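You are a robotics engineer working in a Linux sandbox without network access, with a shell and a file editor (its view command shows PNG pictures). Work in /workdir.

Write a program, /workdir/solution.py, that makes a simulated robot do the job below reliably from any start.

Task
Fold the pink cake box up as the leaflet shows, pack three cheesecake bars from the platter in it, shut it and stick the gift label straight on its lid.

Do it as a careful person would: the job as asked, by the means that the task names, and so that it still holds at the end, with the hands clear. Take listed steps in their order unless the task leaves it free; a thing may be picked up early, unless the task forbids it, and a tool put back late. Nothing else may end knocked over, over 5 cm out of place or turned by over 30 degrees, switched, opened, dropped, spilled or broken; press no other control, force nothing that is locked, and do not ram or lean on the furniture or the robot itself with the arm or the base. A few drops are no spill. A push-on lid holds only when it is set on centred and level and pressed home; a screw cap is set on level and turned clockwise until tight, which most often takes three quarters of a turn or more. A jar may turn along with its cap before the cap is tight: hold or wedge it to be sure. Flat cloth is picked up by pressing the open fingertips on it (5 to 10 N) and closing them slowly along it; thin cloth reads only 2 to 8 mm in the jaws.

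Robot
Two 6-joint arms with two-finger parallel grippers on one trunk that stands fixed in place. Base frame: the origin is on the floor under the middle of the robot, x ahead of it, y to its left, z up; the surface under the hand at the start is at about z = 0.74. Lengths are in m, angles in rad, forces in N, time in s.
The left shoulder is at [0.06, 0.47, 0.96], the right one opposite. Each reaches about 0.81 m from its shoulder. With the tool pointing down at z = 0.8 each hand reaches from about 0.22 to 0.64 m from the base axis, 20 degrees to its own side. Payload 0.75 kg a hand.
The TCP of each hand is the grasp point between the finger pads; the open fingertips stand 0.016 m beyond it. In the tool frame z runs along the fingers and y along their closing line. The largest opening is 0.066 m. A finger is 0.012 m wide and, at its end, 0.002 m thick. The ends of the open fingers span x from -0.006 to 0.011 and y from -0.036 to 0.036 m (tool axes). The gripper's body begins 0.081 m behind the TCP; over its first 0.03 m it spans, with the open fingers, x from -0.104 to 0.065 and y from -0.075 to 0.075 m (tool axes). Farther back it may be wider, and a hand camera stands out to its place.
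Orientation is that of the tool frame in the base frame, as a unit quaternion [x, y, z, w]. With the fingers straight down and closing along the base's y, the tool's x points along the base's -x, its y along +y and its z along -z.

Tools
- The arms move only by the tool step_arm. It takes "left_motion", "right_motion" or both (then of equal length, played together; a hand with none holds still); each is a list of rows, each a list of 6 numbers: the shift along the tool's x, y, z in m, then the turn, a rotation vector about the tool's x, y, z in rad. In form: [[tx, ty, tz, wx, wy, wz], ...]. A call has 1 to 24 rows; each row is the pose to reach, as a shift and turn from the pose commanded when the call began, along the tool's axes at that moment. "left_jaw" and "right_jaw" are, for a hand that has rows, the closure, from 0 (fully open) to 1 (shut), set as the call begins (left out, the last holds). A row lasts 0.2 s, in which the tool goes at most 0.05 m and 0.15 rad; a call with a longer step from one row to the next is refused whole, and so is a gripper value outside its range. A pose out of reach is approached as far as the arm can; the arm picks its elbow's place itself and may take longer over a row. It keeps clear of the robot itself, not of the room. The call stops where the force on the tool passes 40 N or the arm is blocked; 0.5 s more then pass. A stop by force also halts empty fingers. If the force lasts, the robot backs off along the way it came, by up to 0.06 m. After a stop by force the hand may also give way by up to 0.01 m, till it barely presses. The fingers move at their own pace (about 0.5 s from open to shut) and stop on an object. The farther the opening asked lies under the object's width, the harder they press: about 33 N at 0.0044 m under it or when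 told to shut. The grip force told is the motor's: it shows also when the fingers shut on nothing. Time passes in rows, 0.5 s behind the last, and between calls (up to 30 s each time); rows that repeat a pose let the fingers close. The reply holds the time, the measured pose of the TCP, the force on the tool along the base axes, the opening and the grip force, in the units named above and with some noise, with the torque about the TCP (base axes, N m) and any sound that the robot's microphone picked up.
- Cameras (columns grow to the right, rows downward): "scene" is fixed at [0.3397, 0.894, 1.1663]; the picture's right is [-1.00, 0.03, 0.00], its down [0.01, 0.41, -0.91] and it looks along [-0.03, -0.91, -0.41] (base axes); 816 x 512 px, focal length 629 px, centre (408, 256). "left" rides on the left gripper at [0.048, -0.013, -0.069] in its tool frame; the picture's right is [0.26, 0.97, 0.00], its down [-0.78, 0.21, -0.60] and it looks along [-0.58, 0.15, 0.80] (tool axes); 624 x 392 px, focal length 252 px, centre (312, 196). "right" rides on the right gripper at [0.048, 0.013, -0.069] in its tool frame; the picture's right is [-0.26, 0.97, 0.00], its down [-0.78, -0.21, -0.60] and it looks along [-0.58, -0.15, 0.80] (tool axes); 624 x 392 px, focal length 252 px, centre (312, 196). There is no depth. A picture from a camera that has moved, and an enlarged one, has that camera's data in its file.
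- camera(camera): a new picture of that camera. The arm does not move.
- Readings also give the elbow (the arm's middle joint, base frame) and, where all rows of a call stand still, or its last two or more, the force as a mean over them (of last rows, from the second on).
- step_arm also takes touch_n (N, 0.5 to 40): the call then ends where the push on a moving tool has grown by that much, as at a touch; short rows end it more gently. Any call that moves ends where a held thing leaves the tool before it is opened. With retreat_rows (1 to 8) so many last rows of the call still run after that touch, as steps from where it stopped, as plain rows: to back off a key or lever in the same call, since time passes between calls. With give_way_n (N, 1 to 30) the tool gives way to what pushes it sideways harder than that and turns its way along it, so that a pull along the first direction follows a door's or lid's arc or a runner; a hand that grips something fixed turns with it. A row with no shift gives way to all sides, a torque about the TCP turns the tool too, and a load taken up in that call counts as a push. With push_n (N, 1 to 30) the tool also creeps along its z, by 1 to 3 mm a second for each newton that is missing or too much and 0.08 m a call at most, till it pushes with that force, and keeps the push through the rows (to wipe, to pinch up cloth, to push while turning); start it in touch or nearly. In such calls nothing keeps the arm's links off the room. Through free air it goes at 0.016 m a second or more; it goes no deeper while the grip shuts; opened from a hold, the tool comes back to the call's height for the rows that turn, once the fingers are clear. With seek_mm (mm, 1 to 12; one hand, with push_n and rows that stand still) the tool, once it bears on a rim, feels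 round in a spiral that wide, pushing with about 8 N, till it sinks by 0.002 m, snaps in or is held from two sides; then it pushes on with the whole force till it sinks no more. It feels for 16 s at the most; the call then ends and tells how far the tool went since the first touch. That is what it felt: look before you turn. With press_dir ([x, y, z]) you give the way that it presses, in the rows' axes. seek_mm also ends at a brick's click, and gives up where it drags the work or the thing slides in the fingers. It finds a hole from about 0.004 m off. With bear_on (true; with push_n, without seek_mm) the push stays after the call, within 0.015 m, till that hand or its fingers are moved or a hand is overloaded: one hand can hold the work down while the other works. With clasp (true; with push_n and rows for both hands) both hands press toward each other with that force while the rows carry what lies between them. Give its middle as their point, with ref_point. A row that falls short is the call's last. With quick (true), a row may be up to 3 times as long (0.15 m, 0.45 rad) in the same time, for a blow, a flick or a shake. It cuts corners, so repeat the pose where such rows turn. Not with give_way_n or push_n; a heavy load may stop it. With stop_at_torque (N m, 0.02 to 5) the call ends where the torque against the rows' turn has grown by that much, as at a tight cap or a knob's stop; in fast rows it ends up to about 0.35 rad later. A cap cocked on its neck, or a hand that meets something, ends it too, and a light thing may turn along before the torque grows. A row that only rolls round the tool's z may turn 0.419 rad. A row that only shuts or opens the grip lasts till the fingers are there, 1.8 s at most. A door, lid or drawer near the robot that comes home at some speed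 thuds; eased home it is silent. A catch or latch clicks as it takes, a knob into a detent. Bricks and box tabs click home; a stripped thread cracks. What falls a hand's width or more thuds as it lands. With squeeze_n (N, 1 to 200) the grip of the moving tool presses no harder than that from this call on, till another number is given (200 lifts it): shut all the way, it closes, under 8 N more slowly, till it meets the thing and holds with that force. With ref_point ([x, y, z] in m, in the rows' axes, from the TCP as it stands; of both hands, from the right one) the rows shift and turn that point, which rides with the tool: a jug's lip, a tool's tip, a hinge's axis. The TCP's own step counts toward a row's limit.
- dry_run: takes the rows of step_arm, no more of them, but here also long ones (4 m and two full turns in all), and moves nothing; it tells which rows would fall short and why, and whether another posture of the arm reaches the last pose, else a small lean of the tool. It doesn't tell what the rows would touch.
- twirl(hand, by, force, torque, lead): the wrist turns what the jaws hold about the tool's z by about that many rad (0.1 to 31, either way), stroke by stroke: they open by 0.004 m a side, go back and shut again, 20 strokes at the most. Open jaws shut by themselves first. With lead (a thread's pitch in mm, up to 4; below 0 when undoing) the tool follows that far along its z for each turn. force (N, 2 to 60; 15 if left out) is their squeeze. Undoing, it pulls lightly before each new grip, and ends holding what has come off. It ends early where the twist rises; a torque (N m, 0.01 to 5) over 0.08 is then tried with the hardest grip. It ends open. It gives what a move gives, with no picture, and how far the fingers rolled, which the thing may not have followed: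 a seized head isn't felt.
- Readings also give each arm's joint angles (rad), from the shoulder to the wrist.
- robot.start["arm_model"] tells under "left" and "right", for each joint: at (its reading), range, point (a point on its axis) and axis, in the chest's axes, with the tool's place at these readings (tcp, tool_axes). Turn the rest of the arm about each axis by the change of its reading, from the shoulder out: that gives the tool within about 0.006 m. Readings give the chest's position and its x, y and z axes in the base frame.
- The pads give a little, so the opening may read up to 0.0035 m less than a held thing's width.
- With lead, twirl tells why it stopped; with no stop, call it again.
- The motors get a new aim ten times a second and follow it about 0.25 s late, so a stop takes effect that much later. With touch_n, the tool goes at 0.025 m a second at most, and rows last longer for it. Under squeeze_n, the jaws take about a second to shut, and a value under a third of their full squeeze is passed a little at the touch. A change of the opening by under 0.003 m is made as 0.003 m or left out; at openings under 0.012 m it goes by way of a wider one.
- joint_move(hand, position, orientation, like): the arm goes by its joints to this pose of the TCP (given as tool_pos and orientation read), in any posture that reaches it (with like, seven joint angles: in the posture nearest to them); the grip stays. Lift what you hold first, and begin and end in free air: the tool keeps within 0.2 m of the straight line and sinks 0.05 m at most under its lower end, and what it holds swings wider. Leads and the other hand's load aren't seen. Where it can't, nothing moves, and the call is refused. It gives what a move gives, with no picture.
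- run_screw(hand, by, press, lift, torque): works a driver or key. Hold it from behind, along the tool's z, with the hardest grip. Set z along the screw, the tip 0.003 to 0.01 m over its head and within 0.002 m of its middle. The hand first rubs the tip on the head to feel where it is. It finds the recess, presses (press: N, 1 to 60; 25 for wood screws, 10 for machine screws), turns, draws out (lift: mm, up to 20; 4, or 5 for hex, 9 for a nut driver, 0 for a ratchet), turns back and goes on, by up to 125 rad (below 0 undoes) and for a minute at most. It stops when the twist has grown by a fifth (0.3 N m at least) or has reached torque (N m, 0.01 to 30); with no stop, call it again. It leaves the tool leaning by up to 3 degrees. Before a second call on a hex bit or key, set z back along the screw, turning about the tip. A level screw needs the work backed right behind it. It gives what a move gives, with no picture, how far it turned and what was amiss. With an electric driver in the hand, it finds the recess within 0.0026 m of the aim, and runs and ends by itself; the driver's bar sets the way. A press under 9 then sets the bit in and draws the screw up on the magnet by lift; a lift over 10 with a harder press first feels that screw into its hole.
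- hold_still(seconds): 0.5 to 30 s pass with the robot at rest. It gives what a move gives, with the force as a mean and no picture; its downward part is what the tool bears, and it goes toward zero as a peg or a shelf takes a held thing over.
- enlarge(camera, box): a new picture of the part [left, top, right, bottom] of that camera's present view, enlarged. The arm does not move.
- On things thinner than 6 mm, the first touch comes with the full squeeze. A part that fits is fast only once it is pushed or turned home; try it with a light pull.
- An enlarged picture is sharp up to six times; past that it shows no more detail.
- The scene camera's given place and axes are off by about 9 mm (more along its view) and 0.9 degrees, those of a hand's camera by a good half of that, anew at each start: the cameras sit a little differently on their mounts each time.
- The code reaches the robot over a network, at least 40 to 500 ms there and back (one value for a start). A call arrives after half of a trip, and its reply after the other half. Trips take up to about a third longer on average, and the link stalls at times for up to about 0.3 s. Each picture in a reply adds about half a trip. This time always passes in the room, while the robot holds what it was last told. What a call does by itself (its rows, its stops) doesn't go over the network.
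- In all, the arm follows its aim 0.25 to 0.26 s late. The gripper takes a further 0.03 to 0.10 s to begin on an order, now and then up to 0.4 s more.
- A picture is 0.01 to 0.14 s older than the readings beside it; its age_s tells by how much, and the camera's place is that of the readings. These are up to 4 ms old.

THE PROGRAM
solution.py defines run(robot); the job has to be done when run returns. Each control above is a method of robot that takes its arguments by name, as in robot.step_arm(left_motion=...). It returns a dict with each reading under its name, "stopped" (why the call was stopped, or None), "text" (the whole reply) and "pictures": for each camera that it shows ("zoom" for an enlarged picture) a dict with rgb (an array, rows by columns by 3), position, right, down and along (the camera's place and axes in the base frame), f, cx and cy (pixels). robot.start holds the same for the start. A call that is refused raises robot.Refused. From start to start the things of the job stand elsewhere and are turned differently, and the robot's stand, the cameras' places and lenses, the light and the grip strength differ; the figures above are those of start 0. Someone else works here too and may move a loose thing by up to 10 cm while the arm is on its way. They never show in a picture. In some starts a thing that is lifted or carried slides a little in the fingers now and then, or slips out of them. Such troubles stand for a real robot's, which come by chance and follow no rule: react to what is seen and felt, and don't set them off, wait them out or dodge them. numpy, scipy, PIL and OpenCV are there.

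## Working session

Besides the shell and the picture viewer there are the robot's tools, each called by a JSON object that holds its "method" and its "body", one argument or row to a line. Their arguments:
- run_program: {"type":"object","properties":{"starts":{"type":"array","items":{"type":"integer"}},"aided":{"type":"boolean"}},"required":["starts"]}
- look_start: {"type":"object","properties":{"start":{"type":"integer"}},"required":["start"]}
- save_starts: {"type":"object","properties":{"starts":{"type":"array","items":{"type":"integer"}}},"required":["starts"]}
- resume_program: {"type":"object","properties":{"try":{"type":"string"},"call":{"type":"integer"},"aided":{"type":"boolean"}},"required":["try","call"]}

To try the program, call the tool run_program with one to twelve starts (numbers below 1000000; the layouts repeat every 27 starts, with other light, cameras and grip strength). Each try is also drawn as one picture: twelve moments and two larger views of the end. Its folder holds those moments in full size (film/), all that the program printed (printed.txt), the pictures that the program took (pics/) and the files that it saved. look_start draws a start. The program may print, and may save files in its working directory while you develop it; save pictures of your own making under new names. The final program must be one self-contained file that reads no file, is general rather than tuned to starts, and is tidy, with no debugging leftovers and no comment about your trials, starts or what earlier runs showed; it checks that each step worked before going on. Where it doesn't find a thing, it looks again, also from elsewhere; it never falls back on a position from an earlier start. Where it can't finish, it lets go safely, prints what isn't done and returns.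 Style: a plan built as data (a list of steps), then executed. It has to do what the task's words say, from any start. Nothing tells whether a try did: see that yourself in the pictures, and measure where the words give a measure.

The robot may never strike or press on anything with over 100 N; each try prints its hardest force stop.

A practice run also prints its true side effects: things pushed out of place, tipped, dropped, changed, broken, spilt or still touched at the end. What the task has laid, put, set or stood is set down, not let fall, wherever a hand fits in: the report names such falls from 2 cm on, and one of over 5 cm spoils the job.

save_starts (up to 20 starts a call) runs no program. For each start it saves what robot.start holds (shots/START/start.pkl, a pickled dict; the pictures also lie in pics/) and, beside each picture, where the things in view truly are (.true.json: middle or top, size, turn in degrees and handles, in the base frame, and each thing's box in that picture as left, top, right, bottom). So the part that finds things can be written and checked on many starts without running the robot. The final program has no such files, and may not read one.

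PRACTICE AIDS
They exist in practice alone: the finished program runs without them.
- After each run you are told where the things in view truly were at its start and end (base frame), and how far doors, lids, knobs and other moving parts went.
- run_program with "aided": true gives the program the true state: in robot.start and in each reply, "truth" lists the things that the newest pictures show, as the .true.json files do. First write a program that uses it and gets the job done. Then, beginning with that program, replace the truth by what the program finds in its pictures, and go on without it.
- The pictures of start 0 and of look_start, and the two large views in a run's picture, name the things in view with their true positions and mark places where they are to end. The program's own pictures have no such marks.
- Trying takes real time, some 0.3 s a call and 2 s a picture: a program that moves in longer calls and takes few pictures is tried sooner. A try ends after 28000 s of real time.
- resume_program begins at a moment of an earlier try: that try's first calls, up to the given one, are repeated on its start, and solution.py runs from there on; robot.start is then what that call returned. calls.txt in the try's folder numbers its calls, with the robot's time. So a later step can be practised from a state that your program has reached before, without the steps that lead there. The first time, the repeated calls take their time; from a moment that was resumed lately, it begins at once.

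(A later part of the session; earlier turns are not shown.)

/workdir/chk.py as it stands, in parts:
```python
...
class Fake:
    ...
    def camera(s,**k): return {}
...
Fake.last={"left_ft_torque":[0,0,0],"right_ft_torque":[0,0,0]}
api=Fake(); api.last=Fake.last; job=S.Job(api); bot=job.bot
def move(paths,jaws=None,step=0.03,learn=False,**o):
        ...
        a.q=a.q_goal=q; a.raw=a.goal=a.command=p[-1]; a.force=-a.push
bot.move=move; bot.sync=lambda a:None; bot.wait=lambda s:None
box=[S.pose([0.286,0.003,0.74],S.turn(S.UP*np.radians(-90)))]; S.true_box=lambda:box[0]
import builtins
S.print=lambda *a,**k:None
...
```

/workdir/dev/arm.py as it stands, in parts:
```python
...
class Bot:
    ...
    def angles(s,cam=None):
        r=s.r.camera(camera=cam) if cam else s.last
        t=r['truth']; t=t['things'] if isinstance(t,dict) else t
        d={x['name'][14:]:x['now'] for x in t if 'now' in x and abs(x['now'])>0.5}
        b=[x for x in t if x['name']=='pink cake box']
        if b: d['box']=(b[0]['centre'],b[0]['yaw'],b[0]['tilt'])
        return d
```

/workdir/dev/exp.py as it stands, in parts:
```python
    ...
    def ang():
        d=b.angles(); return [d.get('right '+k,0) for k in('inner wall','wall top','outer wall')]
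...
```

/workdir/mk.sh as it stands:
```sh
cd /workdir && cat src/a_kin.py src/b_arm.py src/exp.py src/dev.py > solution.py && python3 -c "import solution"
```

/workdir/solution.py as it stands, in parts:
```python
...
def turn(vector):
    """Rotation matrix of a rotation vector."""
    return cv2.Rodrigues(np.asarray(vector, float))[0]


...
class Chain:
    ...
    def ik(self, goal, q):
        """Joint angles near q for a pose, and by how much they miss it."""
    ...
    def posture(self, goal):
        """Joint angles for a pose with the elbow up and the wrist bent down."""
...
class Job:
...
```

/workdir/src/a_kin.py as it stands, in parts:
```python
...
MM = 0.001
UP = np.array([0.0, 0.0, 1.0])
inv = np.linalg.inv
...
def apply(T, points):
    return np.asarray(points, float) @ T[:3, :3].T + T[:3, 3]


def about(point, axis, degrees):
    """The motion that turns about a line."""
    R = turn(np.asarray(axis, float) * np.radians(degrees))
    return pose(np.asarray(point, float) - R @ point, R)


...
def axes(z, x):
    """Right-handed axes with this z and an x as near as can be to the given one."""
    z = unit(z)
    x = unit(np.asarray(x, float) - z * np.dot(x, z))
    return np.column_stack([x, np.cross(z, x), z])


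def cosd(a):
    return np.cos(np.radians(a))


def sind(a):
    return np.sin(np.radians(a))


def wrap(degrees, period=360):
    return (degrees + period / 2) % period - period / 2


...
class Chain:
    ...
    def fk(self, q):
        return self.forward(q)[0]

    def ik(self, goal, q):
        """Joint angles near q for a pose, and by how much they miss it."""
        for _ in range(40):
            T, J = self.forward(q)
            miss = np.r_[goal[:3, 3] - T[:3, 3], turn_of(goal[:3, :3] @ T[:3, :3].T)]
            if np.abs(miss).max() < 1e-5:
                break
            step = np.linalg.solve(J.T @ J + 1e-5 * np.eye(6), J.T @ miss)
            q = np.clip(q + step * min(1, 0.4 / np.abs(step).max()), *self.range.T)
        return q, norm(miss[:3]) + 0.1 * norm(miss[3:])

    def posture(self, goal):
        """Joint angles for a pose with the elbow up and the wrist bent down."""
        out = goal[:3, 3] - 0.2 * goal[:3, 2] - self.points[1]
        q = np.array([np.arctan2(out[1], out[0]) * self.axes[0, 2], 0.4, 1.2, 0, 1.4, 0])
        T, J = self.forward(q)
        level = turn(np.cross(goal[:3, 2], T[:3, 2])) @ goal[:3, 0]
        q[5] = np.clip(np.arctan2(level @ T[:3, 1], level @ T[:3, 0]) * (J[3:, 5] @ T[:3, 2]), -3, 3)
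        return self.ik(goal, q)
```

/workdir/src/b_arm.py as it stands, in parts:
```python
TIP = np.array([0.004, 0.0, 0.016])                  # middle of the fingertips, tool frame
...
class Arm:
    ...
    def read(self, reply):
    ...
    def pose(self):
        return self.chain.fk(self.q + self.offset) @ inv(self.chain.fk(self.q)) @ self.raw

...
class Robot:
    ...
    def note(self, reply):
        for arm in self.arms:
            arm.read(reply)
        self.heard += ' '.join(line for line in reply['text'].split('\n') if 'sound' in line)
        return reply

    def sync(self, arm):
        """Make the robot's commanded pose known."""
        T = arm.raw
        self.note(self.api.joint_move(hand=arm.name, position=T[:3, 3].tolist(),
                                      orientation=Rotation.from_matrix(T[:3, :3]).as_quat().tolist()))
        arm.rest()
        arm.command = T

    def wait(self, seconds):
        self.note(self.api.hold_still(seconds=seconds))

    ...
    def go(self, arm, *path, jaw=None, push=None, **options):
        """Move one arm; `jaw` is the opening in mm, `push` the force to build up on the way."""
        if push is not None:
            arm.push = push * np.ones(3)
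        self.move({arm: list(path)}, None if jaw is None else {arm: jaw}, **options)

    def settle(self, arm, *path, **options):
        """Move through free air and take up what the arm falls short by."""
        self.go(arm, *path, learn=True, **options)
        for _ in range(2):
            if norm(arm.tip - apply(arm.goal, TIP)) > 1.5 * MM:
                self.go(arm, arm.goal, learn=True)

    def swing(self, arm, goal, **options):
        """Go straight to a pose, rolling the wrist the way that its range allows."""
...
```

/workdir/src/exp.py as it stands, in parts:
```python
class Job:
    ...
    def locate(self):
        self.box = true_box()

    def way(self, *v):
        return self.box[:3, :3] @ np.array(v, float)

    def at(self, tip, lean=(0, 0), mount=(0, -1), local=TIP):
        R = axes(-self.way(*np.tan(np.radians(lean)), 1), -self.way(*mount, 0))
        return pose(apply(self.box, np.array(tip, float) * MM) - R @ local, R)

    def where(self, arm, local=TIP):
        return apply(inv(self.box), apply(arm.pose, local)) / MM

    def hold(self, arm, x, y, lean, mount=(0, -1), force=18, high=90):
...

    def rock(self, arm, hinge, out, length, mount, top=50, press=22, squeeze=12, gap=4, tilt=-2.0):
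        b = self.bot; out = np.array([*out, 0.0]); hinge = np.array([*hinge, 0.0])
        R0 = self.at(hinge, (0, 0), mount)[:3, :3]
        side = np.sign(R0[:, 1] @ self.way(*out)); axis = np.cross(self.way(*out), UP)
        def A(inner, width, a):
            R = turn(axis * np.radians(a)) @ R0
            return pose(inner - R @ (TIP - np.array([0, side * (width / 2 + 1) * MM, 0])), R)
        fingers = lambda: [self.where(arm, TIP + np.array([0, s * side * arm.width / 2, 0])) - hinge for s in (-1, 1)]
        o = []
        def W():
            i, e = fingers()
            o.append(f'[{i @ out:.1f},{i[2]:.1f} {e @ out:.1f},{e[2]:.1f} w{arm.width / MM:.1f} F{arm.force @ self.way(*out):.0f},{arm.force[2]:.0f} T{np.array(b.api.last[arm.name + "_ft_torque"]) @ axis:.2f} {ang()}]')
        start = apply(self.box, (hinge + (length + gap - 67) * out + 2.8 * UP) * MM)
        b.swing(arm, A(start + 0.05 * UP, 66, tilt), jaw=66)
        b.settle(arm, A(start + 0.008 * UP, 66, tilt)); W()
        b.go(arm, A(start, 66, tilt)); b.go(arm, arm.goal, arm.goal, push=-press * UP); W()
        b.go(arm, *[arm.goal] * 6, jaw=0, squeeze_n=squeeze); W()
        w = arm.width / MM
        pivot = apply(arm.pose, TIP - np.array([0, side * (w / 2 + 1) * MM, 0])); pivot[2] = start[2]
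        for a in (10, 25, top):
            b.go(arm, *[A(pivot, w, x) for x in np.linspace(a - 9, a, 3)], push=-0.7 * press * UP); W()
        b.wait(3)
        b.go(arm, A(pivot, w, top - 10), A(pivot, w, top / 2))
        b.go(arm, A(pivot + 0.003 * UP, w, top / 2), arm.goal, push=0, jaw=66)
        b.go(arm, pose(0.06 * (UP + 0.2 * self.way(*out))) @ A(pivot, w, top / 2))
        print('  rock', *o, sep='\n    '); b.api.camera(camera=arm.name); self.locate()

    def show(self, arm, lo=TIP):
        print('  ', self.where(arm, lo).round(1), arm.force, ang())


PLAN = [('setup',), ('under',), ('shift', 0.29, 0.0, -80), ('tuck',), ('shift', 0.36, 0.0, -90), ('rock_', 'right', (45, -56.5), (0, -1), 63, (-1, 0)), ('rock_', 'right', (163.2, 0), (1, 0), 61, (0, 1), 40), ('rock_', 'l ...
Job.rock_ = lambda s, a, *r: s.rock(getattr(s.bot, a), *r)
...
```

```bash
cd /workdir; python3 - <<'E'
s=open('src/exp.py').read()
s=s.replace("gap=4, tilt=-2.0):","gap=4, tilt=-2.0, then=None):")
s=s.replace("        b.wait(3)\n","        b.wait(3)\n        if then: then()\n")
s=s.replace("b.go(arm, pose(0.06 * (UP + 0.2 * self.way(*out))) @ A(pivot, w, top / 2))","b.go(arm, pose(0.06 * (UP + (0.2 if not then else -0.8) * self.way(*out))) @ A(pivot, w, top / 2))")
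i=s.index("PLAN = [")
s=s[:i]+'''    def back_rock(self):
        b = self.bot; L, R = b.arms
        b.swing(R, self.at((250, 100, 150), (20, 0), (-1, 0)), jaw=0)
        self.rock(L, (-110, 56.5), (0, 1), 60.5, (-1, 0), top=52, then=lambda: b.wait(27))

    def back_push(self):
        b = self.bot; L, R = b.arms
        self.hold(L, -150, -20, (-30, 0), (1, 0), force=25)
        arc = lambda a, r, x, lx, ly: self.at((x, 56.5 + r * cosd(a), 1 + r * sind(a)), (lx, ly), (-1, 0))
        b.swing(R, self.at((190, 180, 150), (50, -10), (-1, 0)), jaw=0)
        b.go(R, arc(25, 195, 130, 55, -10), arc(25, 195, 55, 55, -10)); b.api.camera(camera='left'); self.show(R)
        for p in ([arc(a, 195, 55, 55, 0) for a in (40, 55)], [arc(a, 195, 55, 55, 10) for a in (70, 85)], [arc(a, 195, 55, 55, 15) for a in (100, 115)]):
            b.go(R, *p, step=0.015); b.api.camera(camera='left'); self.show(R)
        b.go(R, *[arc(a, 195, 55, 55, 10) for a in (100, 85, 70, 55, 45)], arc(45, 195, 170, 55, 10), step=0.02)
        b.api.camera(camera='left'); self.show(R)

PLAN = [0] * 8 + [('back_rock',), ('back_push',)]
PLAN[:8] = [('setup',), ('shift', 0.36, 0, -90)] * 4
'''
open('src/exp.py','w').write(s)
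E
sh mk.sh; python3 chk.py | tail -8
```

```text
setup []
shift [0.36, 0, -90]
setup []
shift [0.36, 0, -90]
back_rock []
   UNREACH left 342 [0.443 0.11  0.76 ] 0.007 [ 0.92  0.68  1.67 -0.81  0.6   3.05]
   UNREACH left 345 [0.437 0.11  0.768] 0.071 [ 1.02  0.69  1.8  -1.4   0.68  3.05]
back_push []
```

```bash
cd /workdir; sed -i 's/60.5, (-1, 0), top=52/60.5, (1, 0), top=52/' src/exp.py; sh mk.sh; python3 chk.py | tail -4
```

```text
setup []
shift [0.36, 0, -90]
back_rock []
back_push []
```

{"method": "resume_program", "body": {
  "try": "runs/028_start5",
  "call": 119,
  "aided": true
}}

```text
start 5: the program ran to its end; ended at 285 s after 37 calls; force stops 0; side effects: cakebox right front ear is still touched; cakebox right side is still touched; cakebox left side is still touched; cakebox left back ear is still touched; cakebox left roll is still touched; picture: runs/029_start5/film.png
truly, at the start (base frame, m): pink cake box middle [0.286, 0.003, 0.741], turned -90.0 degrees; cheesecake bar middle [0.465, 0.371, 0.758], turned 20.0 degrees; pink cake box inside top [0.29, 0.003, 0.743], turned -90.0 degrees; cheesecake bar middle [0.493, 0.299, 0.758], turned 25.0 degrees; cheesecake bar middle [0.436, 0.444, 0.758], turned 24.0 degrees; gift label middle [0.562, -0.331, 0.815], turned -124.0 degrees; platter middle [0.465, 0.371, 0.743], turned 22.0 degrees; pink cake box right outer wall middle [0.287, -0.122, 0.741], turned to -0.0 degrees (shut 90.0, open 0.0); pink cake box right wall top middle [0.287, -0.157, 0.741], turned to 0.0 degrees (shut 90.0, open 0.0); pink cake box right front ear middle [0.2, -0.112, 0.741], turned to -0.0 degrees (shut 90.0, open 0.0); pink cake box front wall middle [0.199, 0.003, 0.741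], turned to -0.0 degrees (shut 90.0, open 0.0); pink cake box right back ear middle [0.373, -0.111, 0.741], turned to 0.0 degrees (shut 90.0, open 0.0); pink cake box back wall middle [0.374, 0.004, 0.741], turned to -0.0 degrees (shut 90.0, open 0.0); pink cake box right inner wall middle [0.287, -0.191, 0.741], turned to 0.0 degrees (shut 90.0, open 0.0); pink cake box right lid wing middle [0.462, -0.101, 0.741], turned to 0.0 degrees (shut 90.0, open 0.0); pink cake box left outer wall middle [0.286, 0.128, 0.741], turned to -0.0 degrees (shut 90.0, open 0.0)
truly, at the end (base frame, m): pink cake box middle [0.228, 0.031, 0.787], turned -96.0 degrees; cheesecake bar middle [0.465, 0.371, 0.758], turned 20.0 degrees; pink cake box inside top [0.232, 0.031, 0.786], turned -96.0 degrees; cheesecake bar middle [0.493, 0.299, 0.758], turned 25.0 degrees; cheesecake bar middle [0.436, 0.444, 0.758], turned 24.0 degrees; gift label middle [0.562, -0.331, 0.815], turned -124.0 degrees; pink cake box left back ear middle [0.312, 0.136, 0.744], turned to 3.8 degrees (shut 90.0, open 0.0); pink cake box left outer wall middle [0.242, 0.155, 0.782], turned to -1.5 degrees (shut 90.0, open 0.0); pink cake box left wall top middle [0.245, 0.19, 0.781], turned to -0.3 degrees (shut 90.0, open 0.0); pink cake box left inner wall middle [0.256, 0.222, 0.787], turned to 20.9 degrees (shut 90.0, open 0.0); pink cake box left lid wing middle [0.398, 0.116, 0.742], turned to 1.9 degrees (shut 90.0, open 0.0); pink cake box back wall middle [0.3, 0.022, 0.746], turned to 40.3 degrees (shut 90.0, open 0.0); pink cake box left front ear middle [0.192, 0.153, 0.851], turned to 1.4 degrees (shut 90.0, open 0.0); pink cake box lid middle [0.386, 0.012, 0.744], turned to 3.3 degrees (shut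 90.0, open 0.0); pink cake box front wall middle [0.178, 0.039, 0.856], turned to 27.2 degrees (shut 90.0, open 0.0); pink cake box right lid wing middle [0.375, -0.093, 0.748], turned to 0.1 degrees (shut 90.0, open 0.0)
truly, parts that move: pink cake box right outer wall turns from 90 (shut) to 0 (open) degrees: -0 at the start, -0.1 to 5 on the way, 5 at the end; pink cake box right wall top turns from 90 (shut) to 0 (open) degrees: 0 at the start, -0.8 to 1.3 on the way, -0.6 at the end; pink cake box right front ear turns from 90 (shut) to 0 (open) degrees: -0 at the start, -0 to 0.1 on the way, 0 at the end; pink cake box front wall turns from 90 (shut) to 0 (open) degrees: -0 at the start, -0 to 52.3 on the way, 27.2 at the end; pink cake box right back ear turns from 90 (shut) to 0 (open) degrees: 0 at the start, 0 to 0.1 on the way, 0.1 at the end; pink cake box back wall turns from 90 (shut) to 0 (open) degrees: -0 at the start, -0.1 to 40.3 on the way, 40.3 at the end; pink cake box right inner wall turns from 90 (shut) to 0 (open) degrees: 0 at the start, 0 to 41.9 on the way, 19.2 at the end; pink cake box right lid wing turns from 90 (shut) to 0 (open) degrees: 0 at the start, 0 to 0.1 on the way, 0.1 at the end
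resume /workdir/ck/194.20_0.3581_0.3625.pkl /workdir/ck/194.20_0.3581_0.3626.pkl
  rock
    [-2.5,8.9 63.4,6.7 w66.0 F-1,-0 T0.00 FW=26 LIW=16 RIW=19]
    [-1.2,3.9 64.5,1.3 w65.8 F0,26 T-0.73 FW=26 LIW=16 RIW=19]
    [-1.1,3.8 60.9,1.1 w62.1 F-2,30 T-1.00 FW=26 LIW=16 RIW=19]
    [-1.3,4.1 59.4,14.6 w61.6 F2,11 T-0.58 BW=10 FW=26 LBE=10 LIW=16 RIW=19]
    [3.1,4.7 38.9,20.8 w39.3 F-1,7 T-0.15 FW=26 LIW=16 RIW=19]
    [5.9,6.0 9.9,10.6 w6.1 F1,3 T0.02 BW=2 FW=26 LIW=16 RIW=19]
== call 137 t=257 next 9:back_push | BW=4 FW=26 LIW=16 LOW=-8 RIW=19 | ([0.301, -0.008, 0.802], -91.0, 15)
  hold [-148.   -18.8    8.7] [-1.52149199  0.79492082 27.37487153]
   [ 52.  230.6  89.1] [-3.13747578 -1.61089104  0.35687652] BW=37 FW=27 LBE=4 LIW=21 LLW=3 LOW=-2 L=5
   [ 52.5 166.6 164.4] [ 2.40433436  0.65121503 -0.94255035] BW=39 FW=27 LBE=4 LIW=21 LLW=2 LOW=-2 L=4
   [ 53.3  70.3 199.1] [ 2.31912246  1.0474299  -0.08656004] BW=40 FW=27 LBE=4 LIW=21 LLW=2 LOW=-2 L=4
   [ 53.3 -28.4 183.2] [ 1.18846242  1.52216055 -0.13509463] BW=40 LBE=4 LIW=21 LLW=2 LOW=-2 RIW=19 ROW=5
   [169.1 192.3 139.9] [ 3.60490003  0.83385758 -2.07725427] BW=40 FW=27 LBE=4 LIW=21 LLW=2 L=3
== call 156 t=285 next 10:end | BW=40 FW=27 LBE=4 LIW=21 LLW=2 L=3 | ([0.228, 0.031, 0.787], -96.0, 44)
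```

```bash
cd /workdir; python3 - <<'E'
s=open('src/exp.py').read()
i=s.index("    def back_rock(")
s=s[:i]+'''    def peek(self, arm, cam='scene'):
        self.bot.api.camera(camera=cam); x = THINGS['pink cake box']
        print('  ', self.where(arm).round(0), arm.force.round(0), ang(), x['centre'], x['yaw'], x['tilt'])

    def seesaw(self):
        b = self.bot; L, R = b.arms
        b.swing(R, self.at((220, 200, 100), (50, -10), (-1, 0)), jaw=0)
        b.swing(L, self.at((-30, -100, 70), (-20, 0), (1, 0)), jaw=0)
        b.go(L, self.at((-30, -98, 28), (-20, 0), (1, 0)))
        b.go(L, self.at((-30, -102, 5), (-20, 0), (1, 0)), step=0.008, push=-6 * UP)
        self.peek(L); print([(k[14:], apply(inv(self.box), v['centre']).round(3)) for k, v in THINGS.items() if k[14:] in ('lid', 'back wall', 'tuck', 'lid tuck', 'tuck flap')], [k[14:] for k in THINGS])
        b.go(R, self.at((130, 235, 50), (50, -10), (-1, 0)), self.at((55, 235, 50), (50, -10), (-1, 0)), self.at((55, 235, 75), (50, -10), (-1, 0)))
        self.peek(R)
        b.go(L, self.at((-30, -98, 30), (-20, 0), (1, 0)), self.at((-50, -90, 100), (-20, 0), (1, 0)), push=0)
        self.peek(R)
        b.go(L, self.at((-125, -30, 100), (-30, 0), (1, 0)), self.at((-125, -30, 20), (-30, 0), (1, 0)))
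        b.go(L, self.at((-125, -30, 5), (-30, 0), (1, 0))); b.go(L, L.goal, L.goal, push=-25 * UP)
        self.peek(L); self.locate()

    def back_push(self):
        b = self.bot; L, R = b.arms
        arc = lambda a, r, x, lx, ly: self.at((x, 56.5 + r * cosd(a), 1 + r * sind(a)), (lx, ly), (-1, 0))
        for p in ([arc(a, 195, 55, 55, 0) for a in (30, 40)], [arc(55, 192, 55, 55, 5)], [arc(70, 188, 55, 55, 10)], [arc(85, 184, 55, 50, 20)]):
            b.go(R, *p, step=0.015); self.peek(R)

PLAN = [0] * 8 + [('seesaw',), ('back_push',)]
PLAN[:8] = [('setup',), ('shift', 0.36, 0, -90)] * 4
'''
open('src/exp.py','w').write(s)
E
sh mk.sh; sed -i 's/^import builtins/S.THINGS["pink cake box"]=dict(centre=0,yaw=0,tilt=0)/' chk.py; python3 chk.py | tail -8
```

```text
setup []
shift [0.36, 0, -90]
setup []
shift [0.36, 0, -90]
setup []
shift [0.36, 0, -90]
seesaw []
back_push []
```

{"method": "resume_program", "body": {
  "try": "runs/028_start5",
  "call": 119,
  "aided": true
}}

```text
start 5: the program crashed; ended at 207 s after 4 calls; force stops 0; side effects: cakebox front is still touched; picture: runs/030_start5/film.png
truly, at the start (base frame, m): pink cake box middle [0.286, 0.003, 0.741], turned -90.0 degrees; cheesecake bar middle [0.465, 0.371, 0.758], turned 20.0 degrees; pink cake box inside top [0.29, 0.003, 0.743], turned -90.0 degrees; cheesecake bar middle [0.493, 0.299, 0.758], turned 25.0 degrees; cheesecake bar middle [0.436, 0.444, 0.758], turned 24.0 degrees; gift label middle [0.562, -0.331, 0.815], turned -124.0 degrees; platter middle [0.465, 0.371, 0.743], turned 22.0 degrees; pink cake box right outer wall middle [0.287, -0.122, 0.741], turned to -0.0 degrees (shut 90.0, open 0.0); pink cake box right wall top middle [0.287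, -0.157, 0.741], turned to 0.0 degrees (shut 90.0, open 0.0); pink cake box right front ear middle [0.2, -0.112, 0.741], turned to -0.0 degrees (shut 90.0, open 0.0); pink cake box front wall middle [0.199, 0.003, 0.741], turned to -0.0 degrees (shut 90.0, open 0.0); pink cake box right back ear middle [0.373, -0.111, 0.741], turned to 0.0 degrees (shut 90.0, open 0.0); pink cake box back wall middle [0.374, 0.004, 0.741], turned to -0.0 degrees (shut 90.0, open 0.0); pink cake box right inner wall middle [0.287, -0.191, 0.741], turned to 0.0 degrees (shut 90.0, open 0.0); pink cake box right lid wing middle [0.462, -0.101, 0.741], turned to 0.0 degrees (shut 90.0, open 0.0); pink cake box left outer wall middle [0.286, 0.128, 0.741], turned to -0.0 degrees (shut 90.0, open 0.0)
truly, at the end (base frame, m): pink cake box middle [0.358, -0.003, 0.756], turned -90.0 degrees; cheesecake bar middle [0.465, 0.371, 0.758], turned 20.0 degrees; pink cake box inside top [0.361, -0.003, 0.759], turned -90.0 degrees; cheesecake bar middle [0.493, 0.299, 0.758], turned 25.0 degrees; cheesecake bar middle [0.436, 0.444, 0.758], turned 24.0 degrees; gift label middle [0.562, -0.331, 0.815], turned -124.0 degrees; pink cake box front wall middle [0.272, -0.004, 0.742], turned to 14.8 degrees (shut 90.0, open 0.0); pink cake box left front ear middle [0.272, 0.111, 0.742], turned to 0.0 degrees (shut 90.0, open 0.0); pink cake box right lid wing middle [0.528, -0.107, 0.801], turned to 0.1 degrees (shut 90.0, open 0.0); pink cake box left outer wall middle [0.357, 0.122, 0.757], turned to 0.2 degrees (shut 90.0, open 0.0); pink cake box right front ear middle [0.274, -0.118, 0.742], turned to 0.0 degrees (shut 90.0, open 0.0); label feeder middle [0.594, -0.352, 0.777], turned -124.0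 degrees; pink cake box left wall top middle [0.356, 0.157, 0.757], turned to -1.3 degrees (shut 90.0, open 0.0); pink cake box right back ear middle [0.442, -0.117, 0.779], turned to 0.1 degrees (shut 90.0, open 0.0); pink cake box right outer wall middle [0.359, -0.128, 0.756], turned to 0.1 degrees (shut 90.0, open 0.0); pink cake box back wall middle [0.443, -0.002, 0.779], turned to -0.5 degrees (shut 90.0, open 0.0)
truly, parts that move: pink cake box right outer wall turns from 90 (shut) to 0 (open) degrees: -0 at the start, -0 to 0.1 on the way, 0.1 at the end; pink cake box right wall top turns from 90 (shut) to 0 (open) degrees: 0 at the start, -0.7 to 0 on the way, -0.7 at the end; pink cake box right front ear turns from 90 (shut) to 0 (open) degrees: -0 at the start, -0 to -0 on the way, 0 at the end; pink cake box front wall turns from 90 (shut) to 0 (open) degrees: -0 at the start, -0 to 25.8 on the way, 14.8 at the end; pink cake box right back ear turns from 90 (shut) to 0 (open) degrees: 0 at the start, 0 to 0.1 on the way, 0.1 at the end; pink cake box back wall turns from 90 (shut) to 0 (open) degrees: -0 at the start, -0.5 to -0 on the way, -0.5 at the end; pink cake box right inner wall turns from 90 (shut) to 0 (open) degrees: 0 at the start, 0 to 19.2 on the way, 19.2 at the end; pink cake box right lid wing turns from 90 (shut) to 0 (open) degrees: 0 at the start, 0 to 0.1 on the way, 0.1 at the end
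resume /workdir/ck/194.20_0.3581_0.3625.pkl /workdir/ck/194.20_0.3581_0.3626.pkl
   TEXT 123 step_arm ["left hand out of reach, approached as far as the arm can: row 3 (row 3: the arm would meet the robot's body; short by 0.005 m and 0.0 rad)"]
Traceback (most recent call last):
  File "solution.py", line 435, in run
    getattr(job, name)(*args)
    ~~~~~~~~~~~~~~~~~~^^^^^^^
  File "solution.py", line 363, in seesaw
    b.go(L, self.at((-30, -102, 5), (-20, 0), (1, 0)), step=0.008, push=-6 * UP)
    ~~~~^^^^^^^^^^^^^^^^^^^^^^^^^^^^^^^^^^^^^^^^^^^^^^^^^^^^^^^^^^^^^^^^^^^^^^^^
  File "solution.py", line 246, in go
    self.move({arm: list(path)}, None if jaw is None else {arm: jaw}, **options)
    ~~~~~~~~~^^^^^^^^^^^^^^^^^^^^^^^^^^^^^^^^^^^^^^^^^^^^^^^^^^^^^^^^^^^^^^^^^^^
  File "solution.py", line 234, in move
    raise Trouble(f'a move fell short: {reply["stopped"] or "out of reach"}')
<run_path>.Trouble: a move fell short: out of reach
```

```bash
cd /workdir; sed -i 's/(-20, 0), (1, 0))/(-20, 18), (1, 0))/g' src/exp.py; sed -i 's/self.at((130, 235, 50), (50, -10), (-1, 0)), self.at((55, 235, 50), (50, -10), (-1, 0)), self.at((55, 235, 75)/self.at((130, 235, 40), (50, -10), (-1, 0)), self.at((55, 235, 40), (50, -10), (-1, 0)), self.at((55, 235, 62)/' src/exp.py; sh mk.sh; python3 chk.py | tail -4
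```

```text
setup []
shift [0.36, 0, -90]
seesaw []
back_push []
```

{"method": "resume_program", "body": {
  "try": "runs/028_start5",
  "call": 119,
  "aided": true
}}

```text
start 5: the program crashed; ended at 216 s after 14 calls; force stops 0; side effects: cakebox left side is still touched; picture: runs/031_start5/film.png
truly, at the start (base frame, m): pink cake box middle [0.286, 0.003, 0.741], turned -90.0 degrees; cheesecake bar middle [0.465, 0.371, 0.758], turned 20.0 degrees; pink cake box inside top [0.29, 0.003, 0.743], turned -90.0 degrees; cheesecake bar middle [0.493, 0.299, 0.758], turned 25.0 degrees; cheesecake bar middle [0.436, 0.444, 0.758], turned 24.0 degrees; gift label middle [0.562, -0.331, 0.815], turned -124.0 degrees; platter middle [0.465, 0.371, 0.743], turned 22.0 degrees; pink cake box right outer wall middle [0.287, -0.122, 0.741], turned to -0.0 degrees (shut 90.0, open 0.0); pink cake box right wall top middle [0.287, -0.157, 0.741], turned to 0.0 degrees (shut 90.0, open 0.0); pink cake box right front ear middle [0.2, -0.112, 0.741], turned to -0.0 degrees (shut 90.0, open 0.0); pink cake box front wall middle [0.199, 0.003, 0.741], turned to -0.0 degrees (shut 90.0, open 0.0); pink cake box right back ear middle [0.373, -0.111, 0.741], turned to 0.0 degrees (shut 90.0, open 0.0); pink cake box back wall middle [0.374, 0.004, 0.741], turned to -0.0 degrees (shut 90.0, open 0.0); pink cake box right inner wall middle [0.287, -0.191, 0.741], turned to 0.0 degrees (shut 90.0, open 0.0); pink cake box right lid wing middle [0.462, -0.101, 0.741], turned to 0.0 degrees (shut 90.0, open 0.0); pink cake box left outer wall middle [0.286, 0.128, 0.741], turned to -0.0 degrees (shut 90.0, open 0.0)
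truly, at the end (base frame, m): pink cake box middle [0.356, 0.008, 0.742], turned -84.0 degrees; cheesecake bar middle [0.465, 0.371, 0.758], turned 20.0 degrees; pink cake box inside top [0.36, 0.009, 0.743], turned -84.0 degrees; cheesecake bar middle [0.493, 0.299, 0.758], turned 25.0 degrees; cheesecake bar middle [0.436, 0.444, 0.758], turned 24.0 degrees; gift label middle [0.562, -0.331, 0.815], turned -124.0 degrees; pink cake box left outer wall middle [0.342, 0.133, 0.741], turned to -0.0 degrees (shut 90.0, open 0.0); pink cake box left wall top middle [0.338, 0.167, 0.741], turned to 0.5 degrees (shut 90.0, open 0.0); pink cake box left front ear middle [0.259, 0.113, 0.752], turned to 0.1 degrees (shut 90.0, open 0.0); pink cake box left inner wall middle [0.335, 0.2, 0.75], turned to 16.2 degrees (shut 90.0, open 0.0); pink cake box right lid wing middle [0.542, -0.077, 0.742], turned to 0.3 degrees (shut 90.0, open 0.0); pink cake box left back ear middle [0.429, 0.132, 0.742], turned to 0.1 degrees (shut 90.0, open 0.0); pink cake box tuck flap middle [0.612, 0.037, 0.743], turned to 0.2 degrees (shut 90.0, open 0.0); pink cake box lid middle [0.53, 0.028, 0.742], turned to 0.4 degrees (shut 90.0, open 0.0); pink cake box front wall middle [0.271, -0.001, 0.753], turned to 20.9 degrees (shut 90.0, open 0.0); pink cake box right back ear middle [0.455, -0.096, 0.742], turned to 0.0 degrees (shut 90.0, open 0.0)
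truly, parts that move: pink cake box right outer wall turns from 90 (shut) to 0 (open) degrees: -0 at the start, -0 to 0.1 on the way, 0.1 at the end; pink cake box right wall top turns from 90 (shut) to 0 (open) degrees: 0 at the start, -0.7 to 0 on the way, -0.7 at the end; pink cake box right front ear turns from 90 (shut) to 0 (open) degrees: -0 at the start, -0 to 0.1 on the way, 0.1 at the end; pink cake box front wall turns from 90 (shut) to 0 (open) degrees: -0 at the start, -0 to 25.8 on the way, 20.9 at the end; pink cake box right back ear turns from 90 (shut) to 0 (open) degrees: 0 at the start, 0 to 0.1 on the way, 0 at the end; pink cake box back wall turns from 90 (shut) to 0 (open) degrees: -0 at the start, -0.7 to -0 on the way, -0.7 at the end; pink cake box right inner wall turns from 90 (shut) to 0 (open) degrees: 0 at the start, 0 to 19.2 on the way, 19.2 at the end; pink cake box right lid wing turns from 90 (shut) to 0 (open) degrees: 0 at the start, 0 to 0.4 on the way, 0.3 at the end
resume /workdir/ck/194.20_0.3581_0.3625.pkl /workdir/ck/194.20_0.3581_0.3626.pkl
   [ -29. -105.    7.] [ 0.  4. 12.] FW=15 [0.358, -0.003, 0.757] -89.0 16
[('back wall', array([-0.001,  0.083,  0.041])), ('lid', array([-0.03 ,  0.105,  0.002])), ('tuck flap', array([-0.044,  0.186,  0.002]))] ['', '', '', 'inside', '', 'left inner wall', 'right inner wall', 'left wall top', 'right wall top', 'left outer wall', 'right outer wall', 'left front ear', 'right front ear', 'left back ear', 'right back ear', 'back wall', 'front wall', 'right lid wing', 'lid', '', 'tuck flap', 'left lid wing', '', '']
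   [ 60. 233.  57.] [ 1. -2. -2.] FW=18 [0.358, 0.0, 0.76] -88.0 18
   [ 53. 229.  59.] [ 2.  1. -2.] FW=21 [0.356, 0.009, 0.742] -84.0 0
   [-122.  -33.    6.] [-4.  6. 29.] FW=21 LIW=16 [0.356, 0.008, 0.742] -84.0 0
== call 133 t=216 next 9:back_push | FW=21 LIW=16 | ([0.356, 0.008, 0.742], -84.0, 0)
Traceback (most recent call last):
  File "solution.py", line 435, in run
    getattr(job, name)(*args)
    ~~~~~~~~~~~~~~~~~~^^^^^^^
  File "solution.py", line 377, in back_push
    b.go(R, *p, step=0.015); self.peek(R)
    ~~~~^^^^^^^^^^^^^^^^^^^
  File "solution.py", line 246, in go
    self.move({arm: list(path)}, None if jaw is None else {arm: jaw}, **options)
    ~~~~~~~~~^^^^^^^^^^^^^^^^^^^^^^^^^^^^^^^^^^^^^^^^^^^^^^^^^^^^^^^^^^^^^^^^^^^
  File "solution.py", line 221, in move
    plans = {arm: arm.lead(path) for arm, path in paths.items()}
                  ~~~~~~~~^^^^^^
  File "solution.py", line 171, in lead
    raise Trouble(f'the {self.name} arm cannot reach {T[:3, 3].round(3)}')
<run_path>.Trouble: the right arm cannot reach [ 0.589 -0.042  0.842]
```

```bash
cd /workdir; python3 - <<'E'
s=open('src/exp.py').read()
s=s.replace("        print('  rock', *o, sep='\\n    '); b.api.camera(camera=arm.name); self.locate()","        b.api.camera(camera=arm.name); print('  rock', o[2], o[-1], ang()); self.locate()")
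i=s.index("PLAN = [")
s=s[:i]+'''    def creep(self, arm, hinge, out, length, mount, top, n):
        b = self.bot
        self.rock(getattr(b, arm), hinge, out, length, mount, top, then=lambda: [b.wait(30) for _ in range(n)])
        b.wait(30); b.api.camera(camera=arm); print('  later', ang())

PLAN = [('setup',), ('shift', 0.36, 0, -90)] * 2 + [('setup',), ('creep', 'right', (45, -56.5), (0, -1), 63, (-1, 0), 50, 4), ('creep', 'right', (163.2, 0), (1, 0), 61, (0, 1), 40, 1)]
'''
s=s.replace("(0.2 if not then else -0.8)","0.2")
open('src/exp.py','w').write(s)
E
sh mk.sh
```

```text
(no output)
```

{"method": "resume_program", "body": {
  "try": "runs/026_start5",
  "call": 73,
  "aided": true
}}

```text
start 5: the program ran to its end; ended at 382 s after 39 calls; force stops 0; side effects: none; picture: runs/032_start5/film.png
truly, at the start (base frame, m): pink cake box middle [0.286, 0.003, 0.741], turned -90.0 degrees; cheesecake bar middle [0.465, 0.371, 0.758], turned 20.0 degrees; pink cake box inside top [0.29, 0.003, 0.743], turned -90.0 degrees; cheesecake bar middle [0.493, 0.299, 0.758], turned 25.0 degrees; cheesecake bar middle [0.436, 0.444, 0.758], turned 24.0 degrees; gift label middle [0.562, -0.331, 0.815], turned -124.0 degrees; platter middle [0.465, 0.371, 0.743], turned 22.0 degrees; pink cake box right outer wall middle [0.287, -0.122, 0.741], turned to -0.0 degrees (shut 90.0, open 0.0); pink cake box right wall top middle [0.287, -0.157, 0.741], turned to 0.0 degrees (shut 90.0, open 0.0); pink cake box right front ear middle [0.2, -0.112, 0.741], turned to -0.0 degrees (shut 90.0, open 0.0); pink cake box front wall middle [0.199, 0.003, 0.741], turned to -0.0 degrees (shut 90.0, open 0.0); pink cake box right back ear middle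 [0.373, -0.111, 0.741], turned to 0.0 degrees (shut 90.0, open 0.0); pink cake box back wall middle [0.374, 0.004, 0.741], turned to -0.0 degrees (shut 90.0, open 0.0); pink cake box right inner wall middle [0.287, -0.191, 0.741], turned to 0.0 degrees (shut 90.0, open 0.0); pink cake box right lid wing middle [0.462, -0.101, 0.741], turned to 0.0 degrees (shut 90.0, open 0.0); pink cake box left outer wall middle [0.286, 0.128, 0.741], turned to -0.0 degrees (shut 90.0, open 0.0)
truly, at the end (base frame, m): pink cake box middle [0.36, 0.0, 0.742], turned -89.0 degrees; pink cake box inside top [0.364, 0.0, 0.743], turned -89.0 degrees; cheesecake bar middle [0.493, 0.299, 0.758], turned 25.0 degrees; cheesecake bar middle [0.436, 0.444, 0.758], turned 24.0 degrees; gift label middle [0.562, -0.331, 0.815], turned -124.0 degrees; pink cake box right inner wall middle [0.363, -0.192, 0.752], turned to 20.3 degrees (shut 90.0, open 0.0); pink cake box right wall top middle [0.362, -0.16, 0.742], turned to -0.8 degrees (shut 90.0, open 0.0); pink cake box left inner wall middle [0.357, 0.194, 0.742], turned to 0.1 degrees (shut 90.0, open 0.0); pink cake box left wall top middle [0.357, 0.16, 0.742], turned to -0.2 degrees (shut 90.0, open 0.0); pink cake box right outer wall middle [0.362, -0.125, 0.742], turned to 0.0 degrees (shut 90.0, open 0.0); pink cake box left outer wall middle [0.358, 0.125, 0.742], turned to 0.0 degrees (shut 90.0, open 0.0); pink cake box right front ear middle [0.278, -0.116, 0.755], turned to 0.0 degrees (shut 90.0, open 0.0); pink cake box right back ear middle [0.448, -0.113, 0.742], turned to 0.0 degrees (shut 90.0, open 0.0); pink cake box left front ear middle [0.275, 0.114, 0.755], turned to 0.0 degrees (shut 90.0, open 0.0); pink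 cake box left back ear middle [0.445, 0.117, 0.742], turned to 0.1 degrees (shut 90.0, open 0.0); pink cake box left lid wing middle [0.533, 0.108, 0.742], turned to 0.1 degrees (shut 90.0, open 0.0)
truly, parts that move: pink cake box right outer wall turns from 90 (shut) to 0 (open) degrees: -0 at the start, -0.1 to 0.1 on the way, 0 at the end; pink cake box right wall top turns from 90 (shut) to 0 (open) degrees: 0 at the start, -0.8 to 1.8 on the way, -0.8 at the end; pink cake box right front ear turns from 90 (shut) to 0 (open) degrees: -0 at the start, -0 to 0.1 on the way, 0 at the end; pink cake box front wall turns from 90 (shut) to 0 (open) degrees: -0 at the start, -0 to 52.3 on the way, 26.7 at the end; pink cake box right back ear turns from 90 (shut) to 0 (open) degrees: 0 at the start, 0 to 0.1 on the way, 0 at the end; pink cake box back wall turns from 90 (shut) to 0 (open) degrees: -0 at the start, -0.1 to -0 on the way, -0 at the end; pink cake box right inner wall turns from 90 (shut) to 0 (open) degrees: 0 at the start, 0 to 42.3 on the way, 20.3 at the end; pink cake box right lid wing turns from 90 (shut) to 0 (open) degrees: 0 at the start, 0 to 0.1 on the way, 0.1 at the end
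resume /workdir/ck/110.60_0.3652_0.3619.pkl /workdir/ck/110.60_0.3653_0.3622.pkl
  rock [1.0,3.1 61.7,0.7 w60.7 F-1,24 T-0.83 ] [-0.0,5.1 38.5,50.4 w59.5 F-0,16 T-0.35 FW=52] FW=27
  later FW=27
== call 93 t=291 next 6:creep | FW=27 | ([0.359, -0.001, 0.742], -89.0, 0)
  rock [0.4,3.4 61.6,0.7 w61.2 F-3,20 T-0.72 ] [1.7,4.7 46.2,41.9 w58.0 F3,15 T-0.30 RIW=42] RIW=20
  later RIW=20
== call 112 t=382 next 7:end | RIW=20 | ([0.36, 0.0, 0.742], -89.0, 0)
```

```bash
cd /workdir; python3 - <<'E'
s=open('src/exp.py').read()
i=s.index("    def seesaw(")
s=s[:i]+'''    def ear_grip(self, a, e, tilt=0, rho=15, r=33, phi=27, back=0, up=0):
        X, Y = np.eye(3)[:2]
        T = self.box @ about(np.array([0, -56.5, 0]) * MM, X, tilt) @ about(np.array([0, 56.5, 1.4]) * MM, X, a) @ about(np.array([-90, 0, 1.4]) * MM, Y, e)
        R = axes((cosd(phi), -sind(phi), 0), (-sind(phi), -cosd(phi), 0))
        return pose(UP * up * MM) @ T @ pose(np.array([-90 - rho, 56.5 + r, 1.4]) * MM - R @ (TIP + [0, 0, back * MM]), R)

    def seesaw(self):
        b = self.bot; L, R = b.arms
        b.swing(L, self.ear_grip(0, 26, 15, back=70, up=30), jaw=66)
        b.swing(R, self.at((30, -100, 70), (20, 18), (-1, 0)), jaw=0)
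        b.go(R, self.at((30, -98, 28), (20, 18), (-1, 0)))
        b.go(R, self.at((30, -102, 5), (20, 18), (-1, 0)), step=0.008, push=-6 * UP)
        b.settle(L, self.ear_grip(0, 26, 15, back=60, up=-5))
        b.go(L, self.ear_grip(0, 26, 15, up=-5), step=0.015); self.peek(L)
        b.go(L, *[self.ear_grip(0, 26, 15)] * 5, jaw=0, squeeze_n=200); self.peek(L); print(L.width)
        b.go(R, self.at((30, -98, 30), (20, 18), (-1, 0)), self.at((200, -90, 120), (20, 18), (-1, 0)), push=0)
        self.peek(L)

    def back_wall(self):
        b = self.bot; L, R = b.arms
        G = lambda a: self.ear_grip(a, np.clip(35 * (90 - a) / 60, -33, 33))
        b.go(L, G(30), step=0.01); self.peek(L)
        for a in (60, 90, 120, 140, 150):
            b.go(L, *[G(x) for x in np.linspace(a - 8, a, 2)], push=-6 * UP, step=0.01); self.peek(L); print(L.width, b.api.last['left_ft_torque'])
        b.wait(6); self.peek(L)
        b.go(L, *[G(x) for x in (135, 120, 105, 88)], push=0); self.peek(L)
        b.go(L, *[L.goal] * 2, jaw=30)
        b.go(L, self.ear_grip(88, 0, back=70)); self.peek(L); self.locate()

PLAN = [('setup',), ('shift', 0.36, 0, -90)] * 3 + [('seesaw',), ('back_wall',)]
'''
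open('src/exp.py','w').write(s)
E
sh mk.sh; sed -i 's/^api=Fake(); api.last=Fake.last/api=Fake(); api.last=Fake.last/' chk.py; python3 chk.py | tail -6
```

```text
seesaw []
back_wall []
   UNREACH left 381 [0.404 0.104 0.772] 0.007 [ 0.49  0.71  1.92  1.68  0.86 -3.05]
   UNREACH left 381 [0.401 0.104 0.771] 0.017 [ 0.51  0.69  1.93  1.69  0.81 -3.05]
   UNREACH left 381 [0.395 0.103 0.768] 0.048 [ 0.57  0.63  1.99  1.75  0.66 -3.05]
   UNREACH left 383 [0.394 0.103 0.766] 0.059 [ 0.59  0.63  2.02  1.83  0.63 -3.05]
```

```bash
cd /workdir; cat > /tmp/t.py <<'E'
import pickle,numpy as np,sys
sys.path.insert(0,'/workdir')
import solution as S
st=pickle.load(open('shots/5/start.pkl','rb'))
class F: start=st
j=S.Job(F()); L=j.bot.left
for X,Y,yaw,phi in ((0.36,0,-90,27),(0.36,0,-105,27),(0.36,0,-75,27),(0.36,0,-90,20)):
    j.box=S.pose([X,Y,0.74],S.turn(S.UP*np.radians(yaw)))
    q,_=L.chain.posture(j.ear_grip(0,26,15,phi=phi)); print(X,yaw,phi,q.round(2))
    L.chain.range[5]=[-5,5]
    for a in range(30,151,15):
        q,e=L.chain.ik(j.ear_grip(a,np.clip(35*(90-a)/60,-33,33),phi=phi),q)
        if a%30==0: print('  ',a,q.round(2),round(e,3))
E
python3 /tmp/t.py
```

```text
0.36 -90 27 [ 0.4   0.93  1.38  1.17  1.23 -0.71]
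   30 [ 0.46  0.81  1.57  1.18  0.92 -0.89] 0.0
   60 [ 0.46  0.75  1.81  1.61  0.86 -1.84] 0.0
   90 [ 0.46  0.76  1.87  1.72  0.94 -2.57] 0.0
   120 [ 0.49  0.71  1.92  1.68  0.86 -3.12] 0.0
   150 [ 0.61  0.61  2.04  1.91  0.59 -3.79] 0.0
0.36 -105 27 [ 0.44  1.22  0.75  1.01  1.56 -0.49]
   30 [ 0.47  1.02  1.11  0.95  1.21 -0.75] 0.0
   60 [ 0.45  0.91  1.42  1.26  1.07 -1.61] 0.0
   90 [ 0.43  0.91  1.5   1.35  1.12 -2.31] 0.0
   120 [ 0.46  0.85  1.57  1.3   1.04 -2.89] 0.0
   150 [ 0.53  0.72  1.78  1.41  0.76 -3.52] 0.0
0.36 -75 27 [ 0.4   0.74  1.8   1.47  1.   -0.92]
   30 [ 0.5   0.67  1.91  1.56  0.7  -1.1 ] 0.0
   60 [ 0.54  0.64  2.11  2.12  0.76 -2.15] 0.0
   90 [ 0.55  0.66  2.16  2.22  0.88 -2.86] 0.0
   120 [ 0.6   0.61  2.18  2.22  0.78 -3.41] 0.0
   150 [ 0.76  0.55  2.23  2.6   0.53 -4.16] 0.0
0.36 -90 20 [ 0.4   0.86  1.52  1.3   1.11 -0.83]
   30 [ 0.47  0.78  1.69  1.38  0.83 -1.08] 0.0
   60 [ 0.45  0.77  1.87  1.82  0.92 -2.04] 0.0
   90 [ 0.43  0.82  1.87  1.8   1.07 -2.67] 0.0
   120 [ 0.45  0.78  1.86  1.66  1.   -3.14] 0.0
   150 [ 0.56  0.66  1.98  1.72  0.71 -3.66] 0.0
```

```bash
cd /workdir; python3 - <<'E'
s=open('src/a_kin.py').read()
s=s.replace('''    def posture(self, goal):
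        """Joint angles for a pose with the elbow up and the wrist bent down."""''','''    def posture(self, goal, flipped=False):
        """Joint angles for a pose with the elbow up and the wrist bent down, or else turned over."""''')
s=s.replace('''        q[5] = np.clip(np.arctan2(level @ T[:3, 1], level @ T[:3, 0]) * (J[3:, 5] @ T[:3, 2]), -3, 3)
        return self.ik(goal, q)
''','''        q[5] = np.arctan2(level @ T[:3, 1], level @ T[:3, 0]) * (J[3:, 5] @ T[:3, 2])
        q = self.ik(goal, q, free=True)[0]
        if flipped:
            q[3:] = q[3] + np.pi, -q[4], q[5] + np.pi
        return self.ik(goal, np.clip(wrap(q, 2 * np.pi), *self.range.T))
''')
s=s.replace("def ik(self, goal, q):","def ik(self, goal, q, free=False):")
s=s.replace('''            q = np.clip(q + step * min(1, 0.4 / np.abs(step).max()), *self.range.T)
''','''            q = q + step * min(1, 0.4 / np.abs(step).max())
            q = q if free else np.clip(q, *self.range.T)
''')
open('src/a_kin.py','w').write(s)
s=open('src/b_arm.py').read()
s=s.replace('''    def sync(self, arm):
        """Make the robot's commanded pose known."""
        T = arm.raw
        self.note(self.api.joint_move(hand=arm.name, position=T[:3, 3].tolist(),
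                                      orientation=Rotation.from_matrix(T[:3, :3]).as_quat().tolist()))
''','''    def sync(self, arm, q=None):
        """Make the robot's commanded pose known, where the arm stands or at these joint angles."""
        T, q = (arm.raw, arm.q) if q is None else (arm.chain.fk(q), q)
        self.note(self.api.joint_move(hand=arm.name, position=T[:3, 3].tolist(), like=np.insert(q, 2, 0).tolist(),
                                      orientation=Rotation.from_matrix(T[:3, :3]).as_quat().tolist()))
''')
open('src/b_arm.py','w').write(s)
s=open('src/exp.py').read()
s=s.replace('''        b.swing(L, self.ear_grip(0, 26, 15, back=70, up=30), jaw=66)
''','''        b.go(L, pose([0, 0.1, 0.12]) @ L.goal)
        b.sync(L, L.chain.posture(self.ear_grip(0, 26, 15, back=70, up=130), True)[0]); print(L.q)
        b.go(L, self.ear_grip(0, 26, 15, back=70, up=30), jaw=66)
''')
open('src/exp.py','w').write(s)
s=open('chk.py').read()
s=s.replace("bot.sync=lambda a:None","bot.sync=sync").replace("bot.move=move;","""def sync(a,q=None):
    if q is not None: a.q=a.q_goal=q; a.raw=a.goal=a.command=a.chain.fk(q)
bot.move=move;""")
open('chk.py','w').write(s)
E
sh mk.sh; python3 chk.py | tail -4
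```

```text
setup []
shift [0.36, 0, -90]
seesaw []
back_wall []
```

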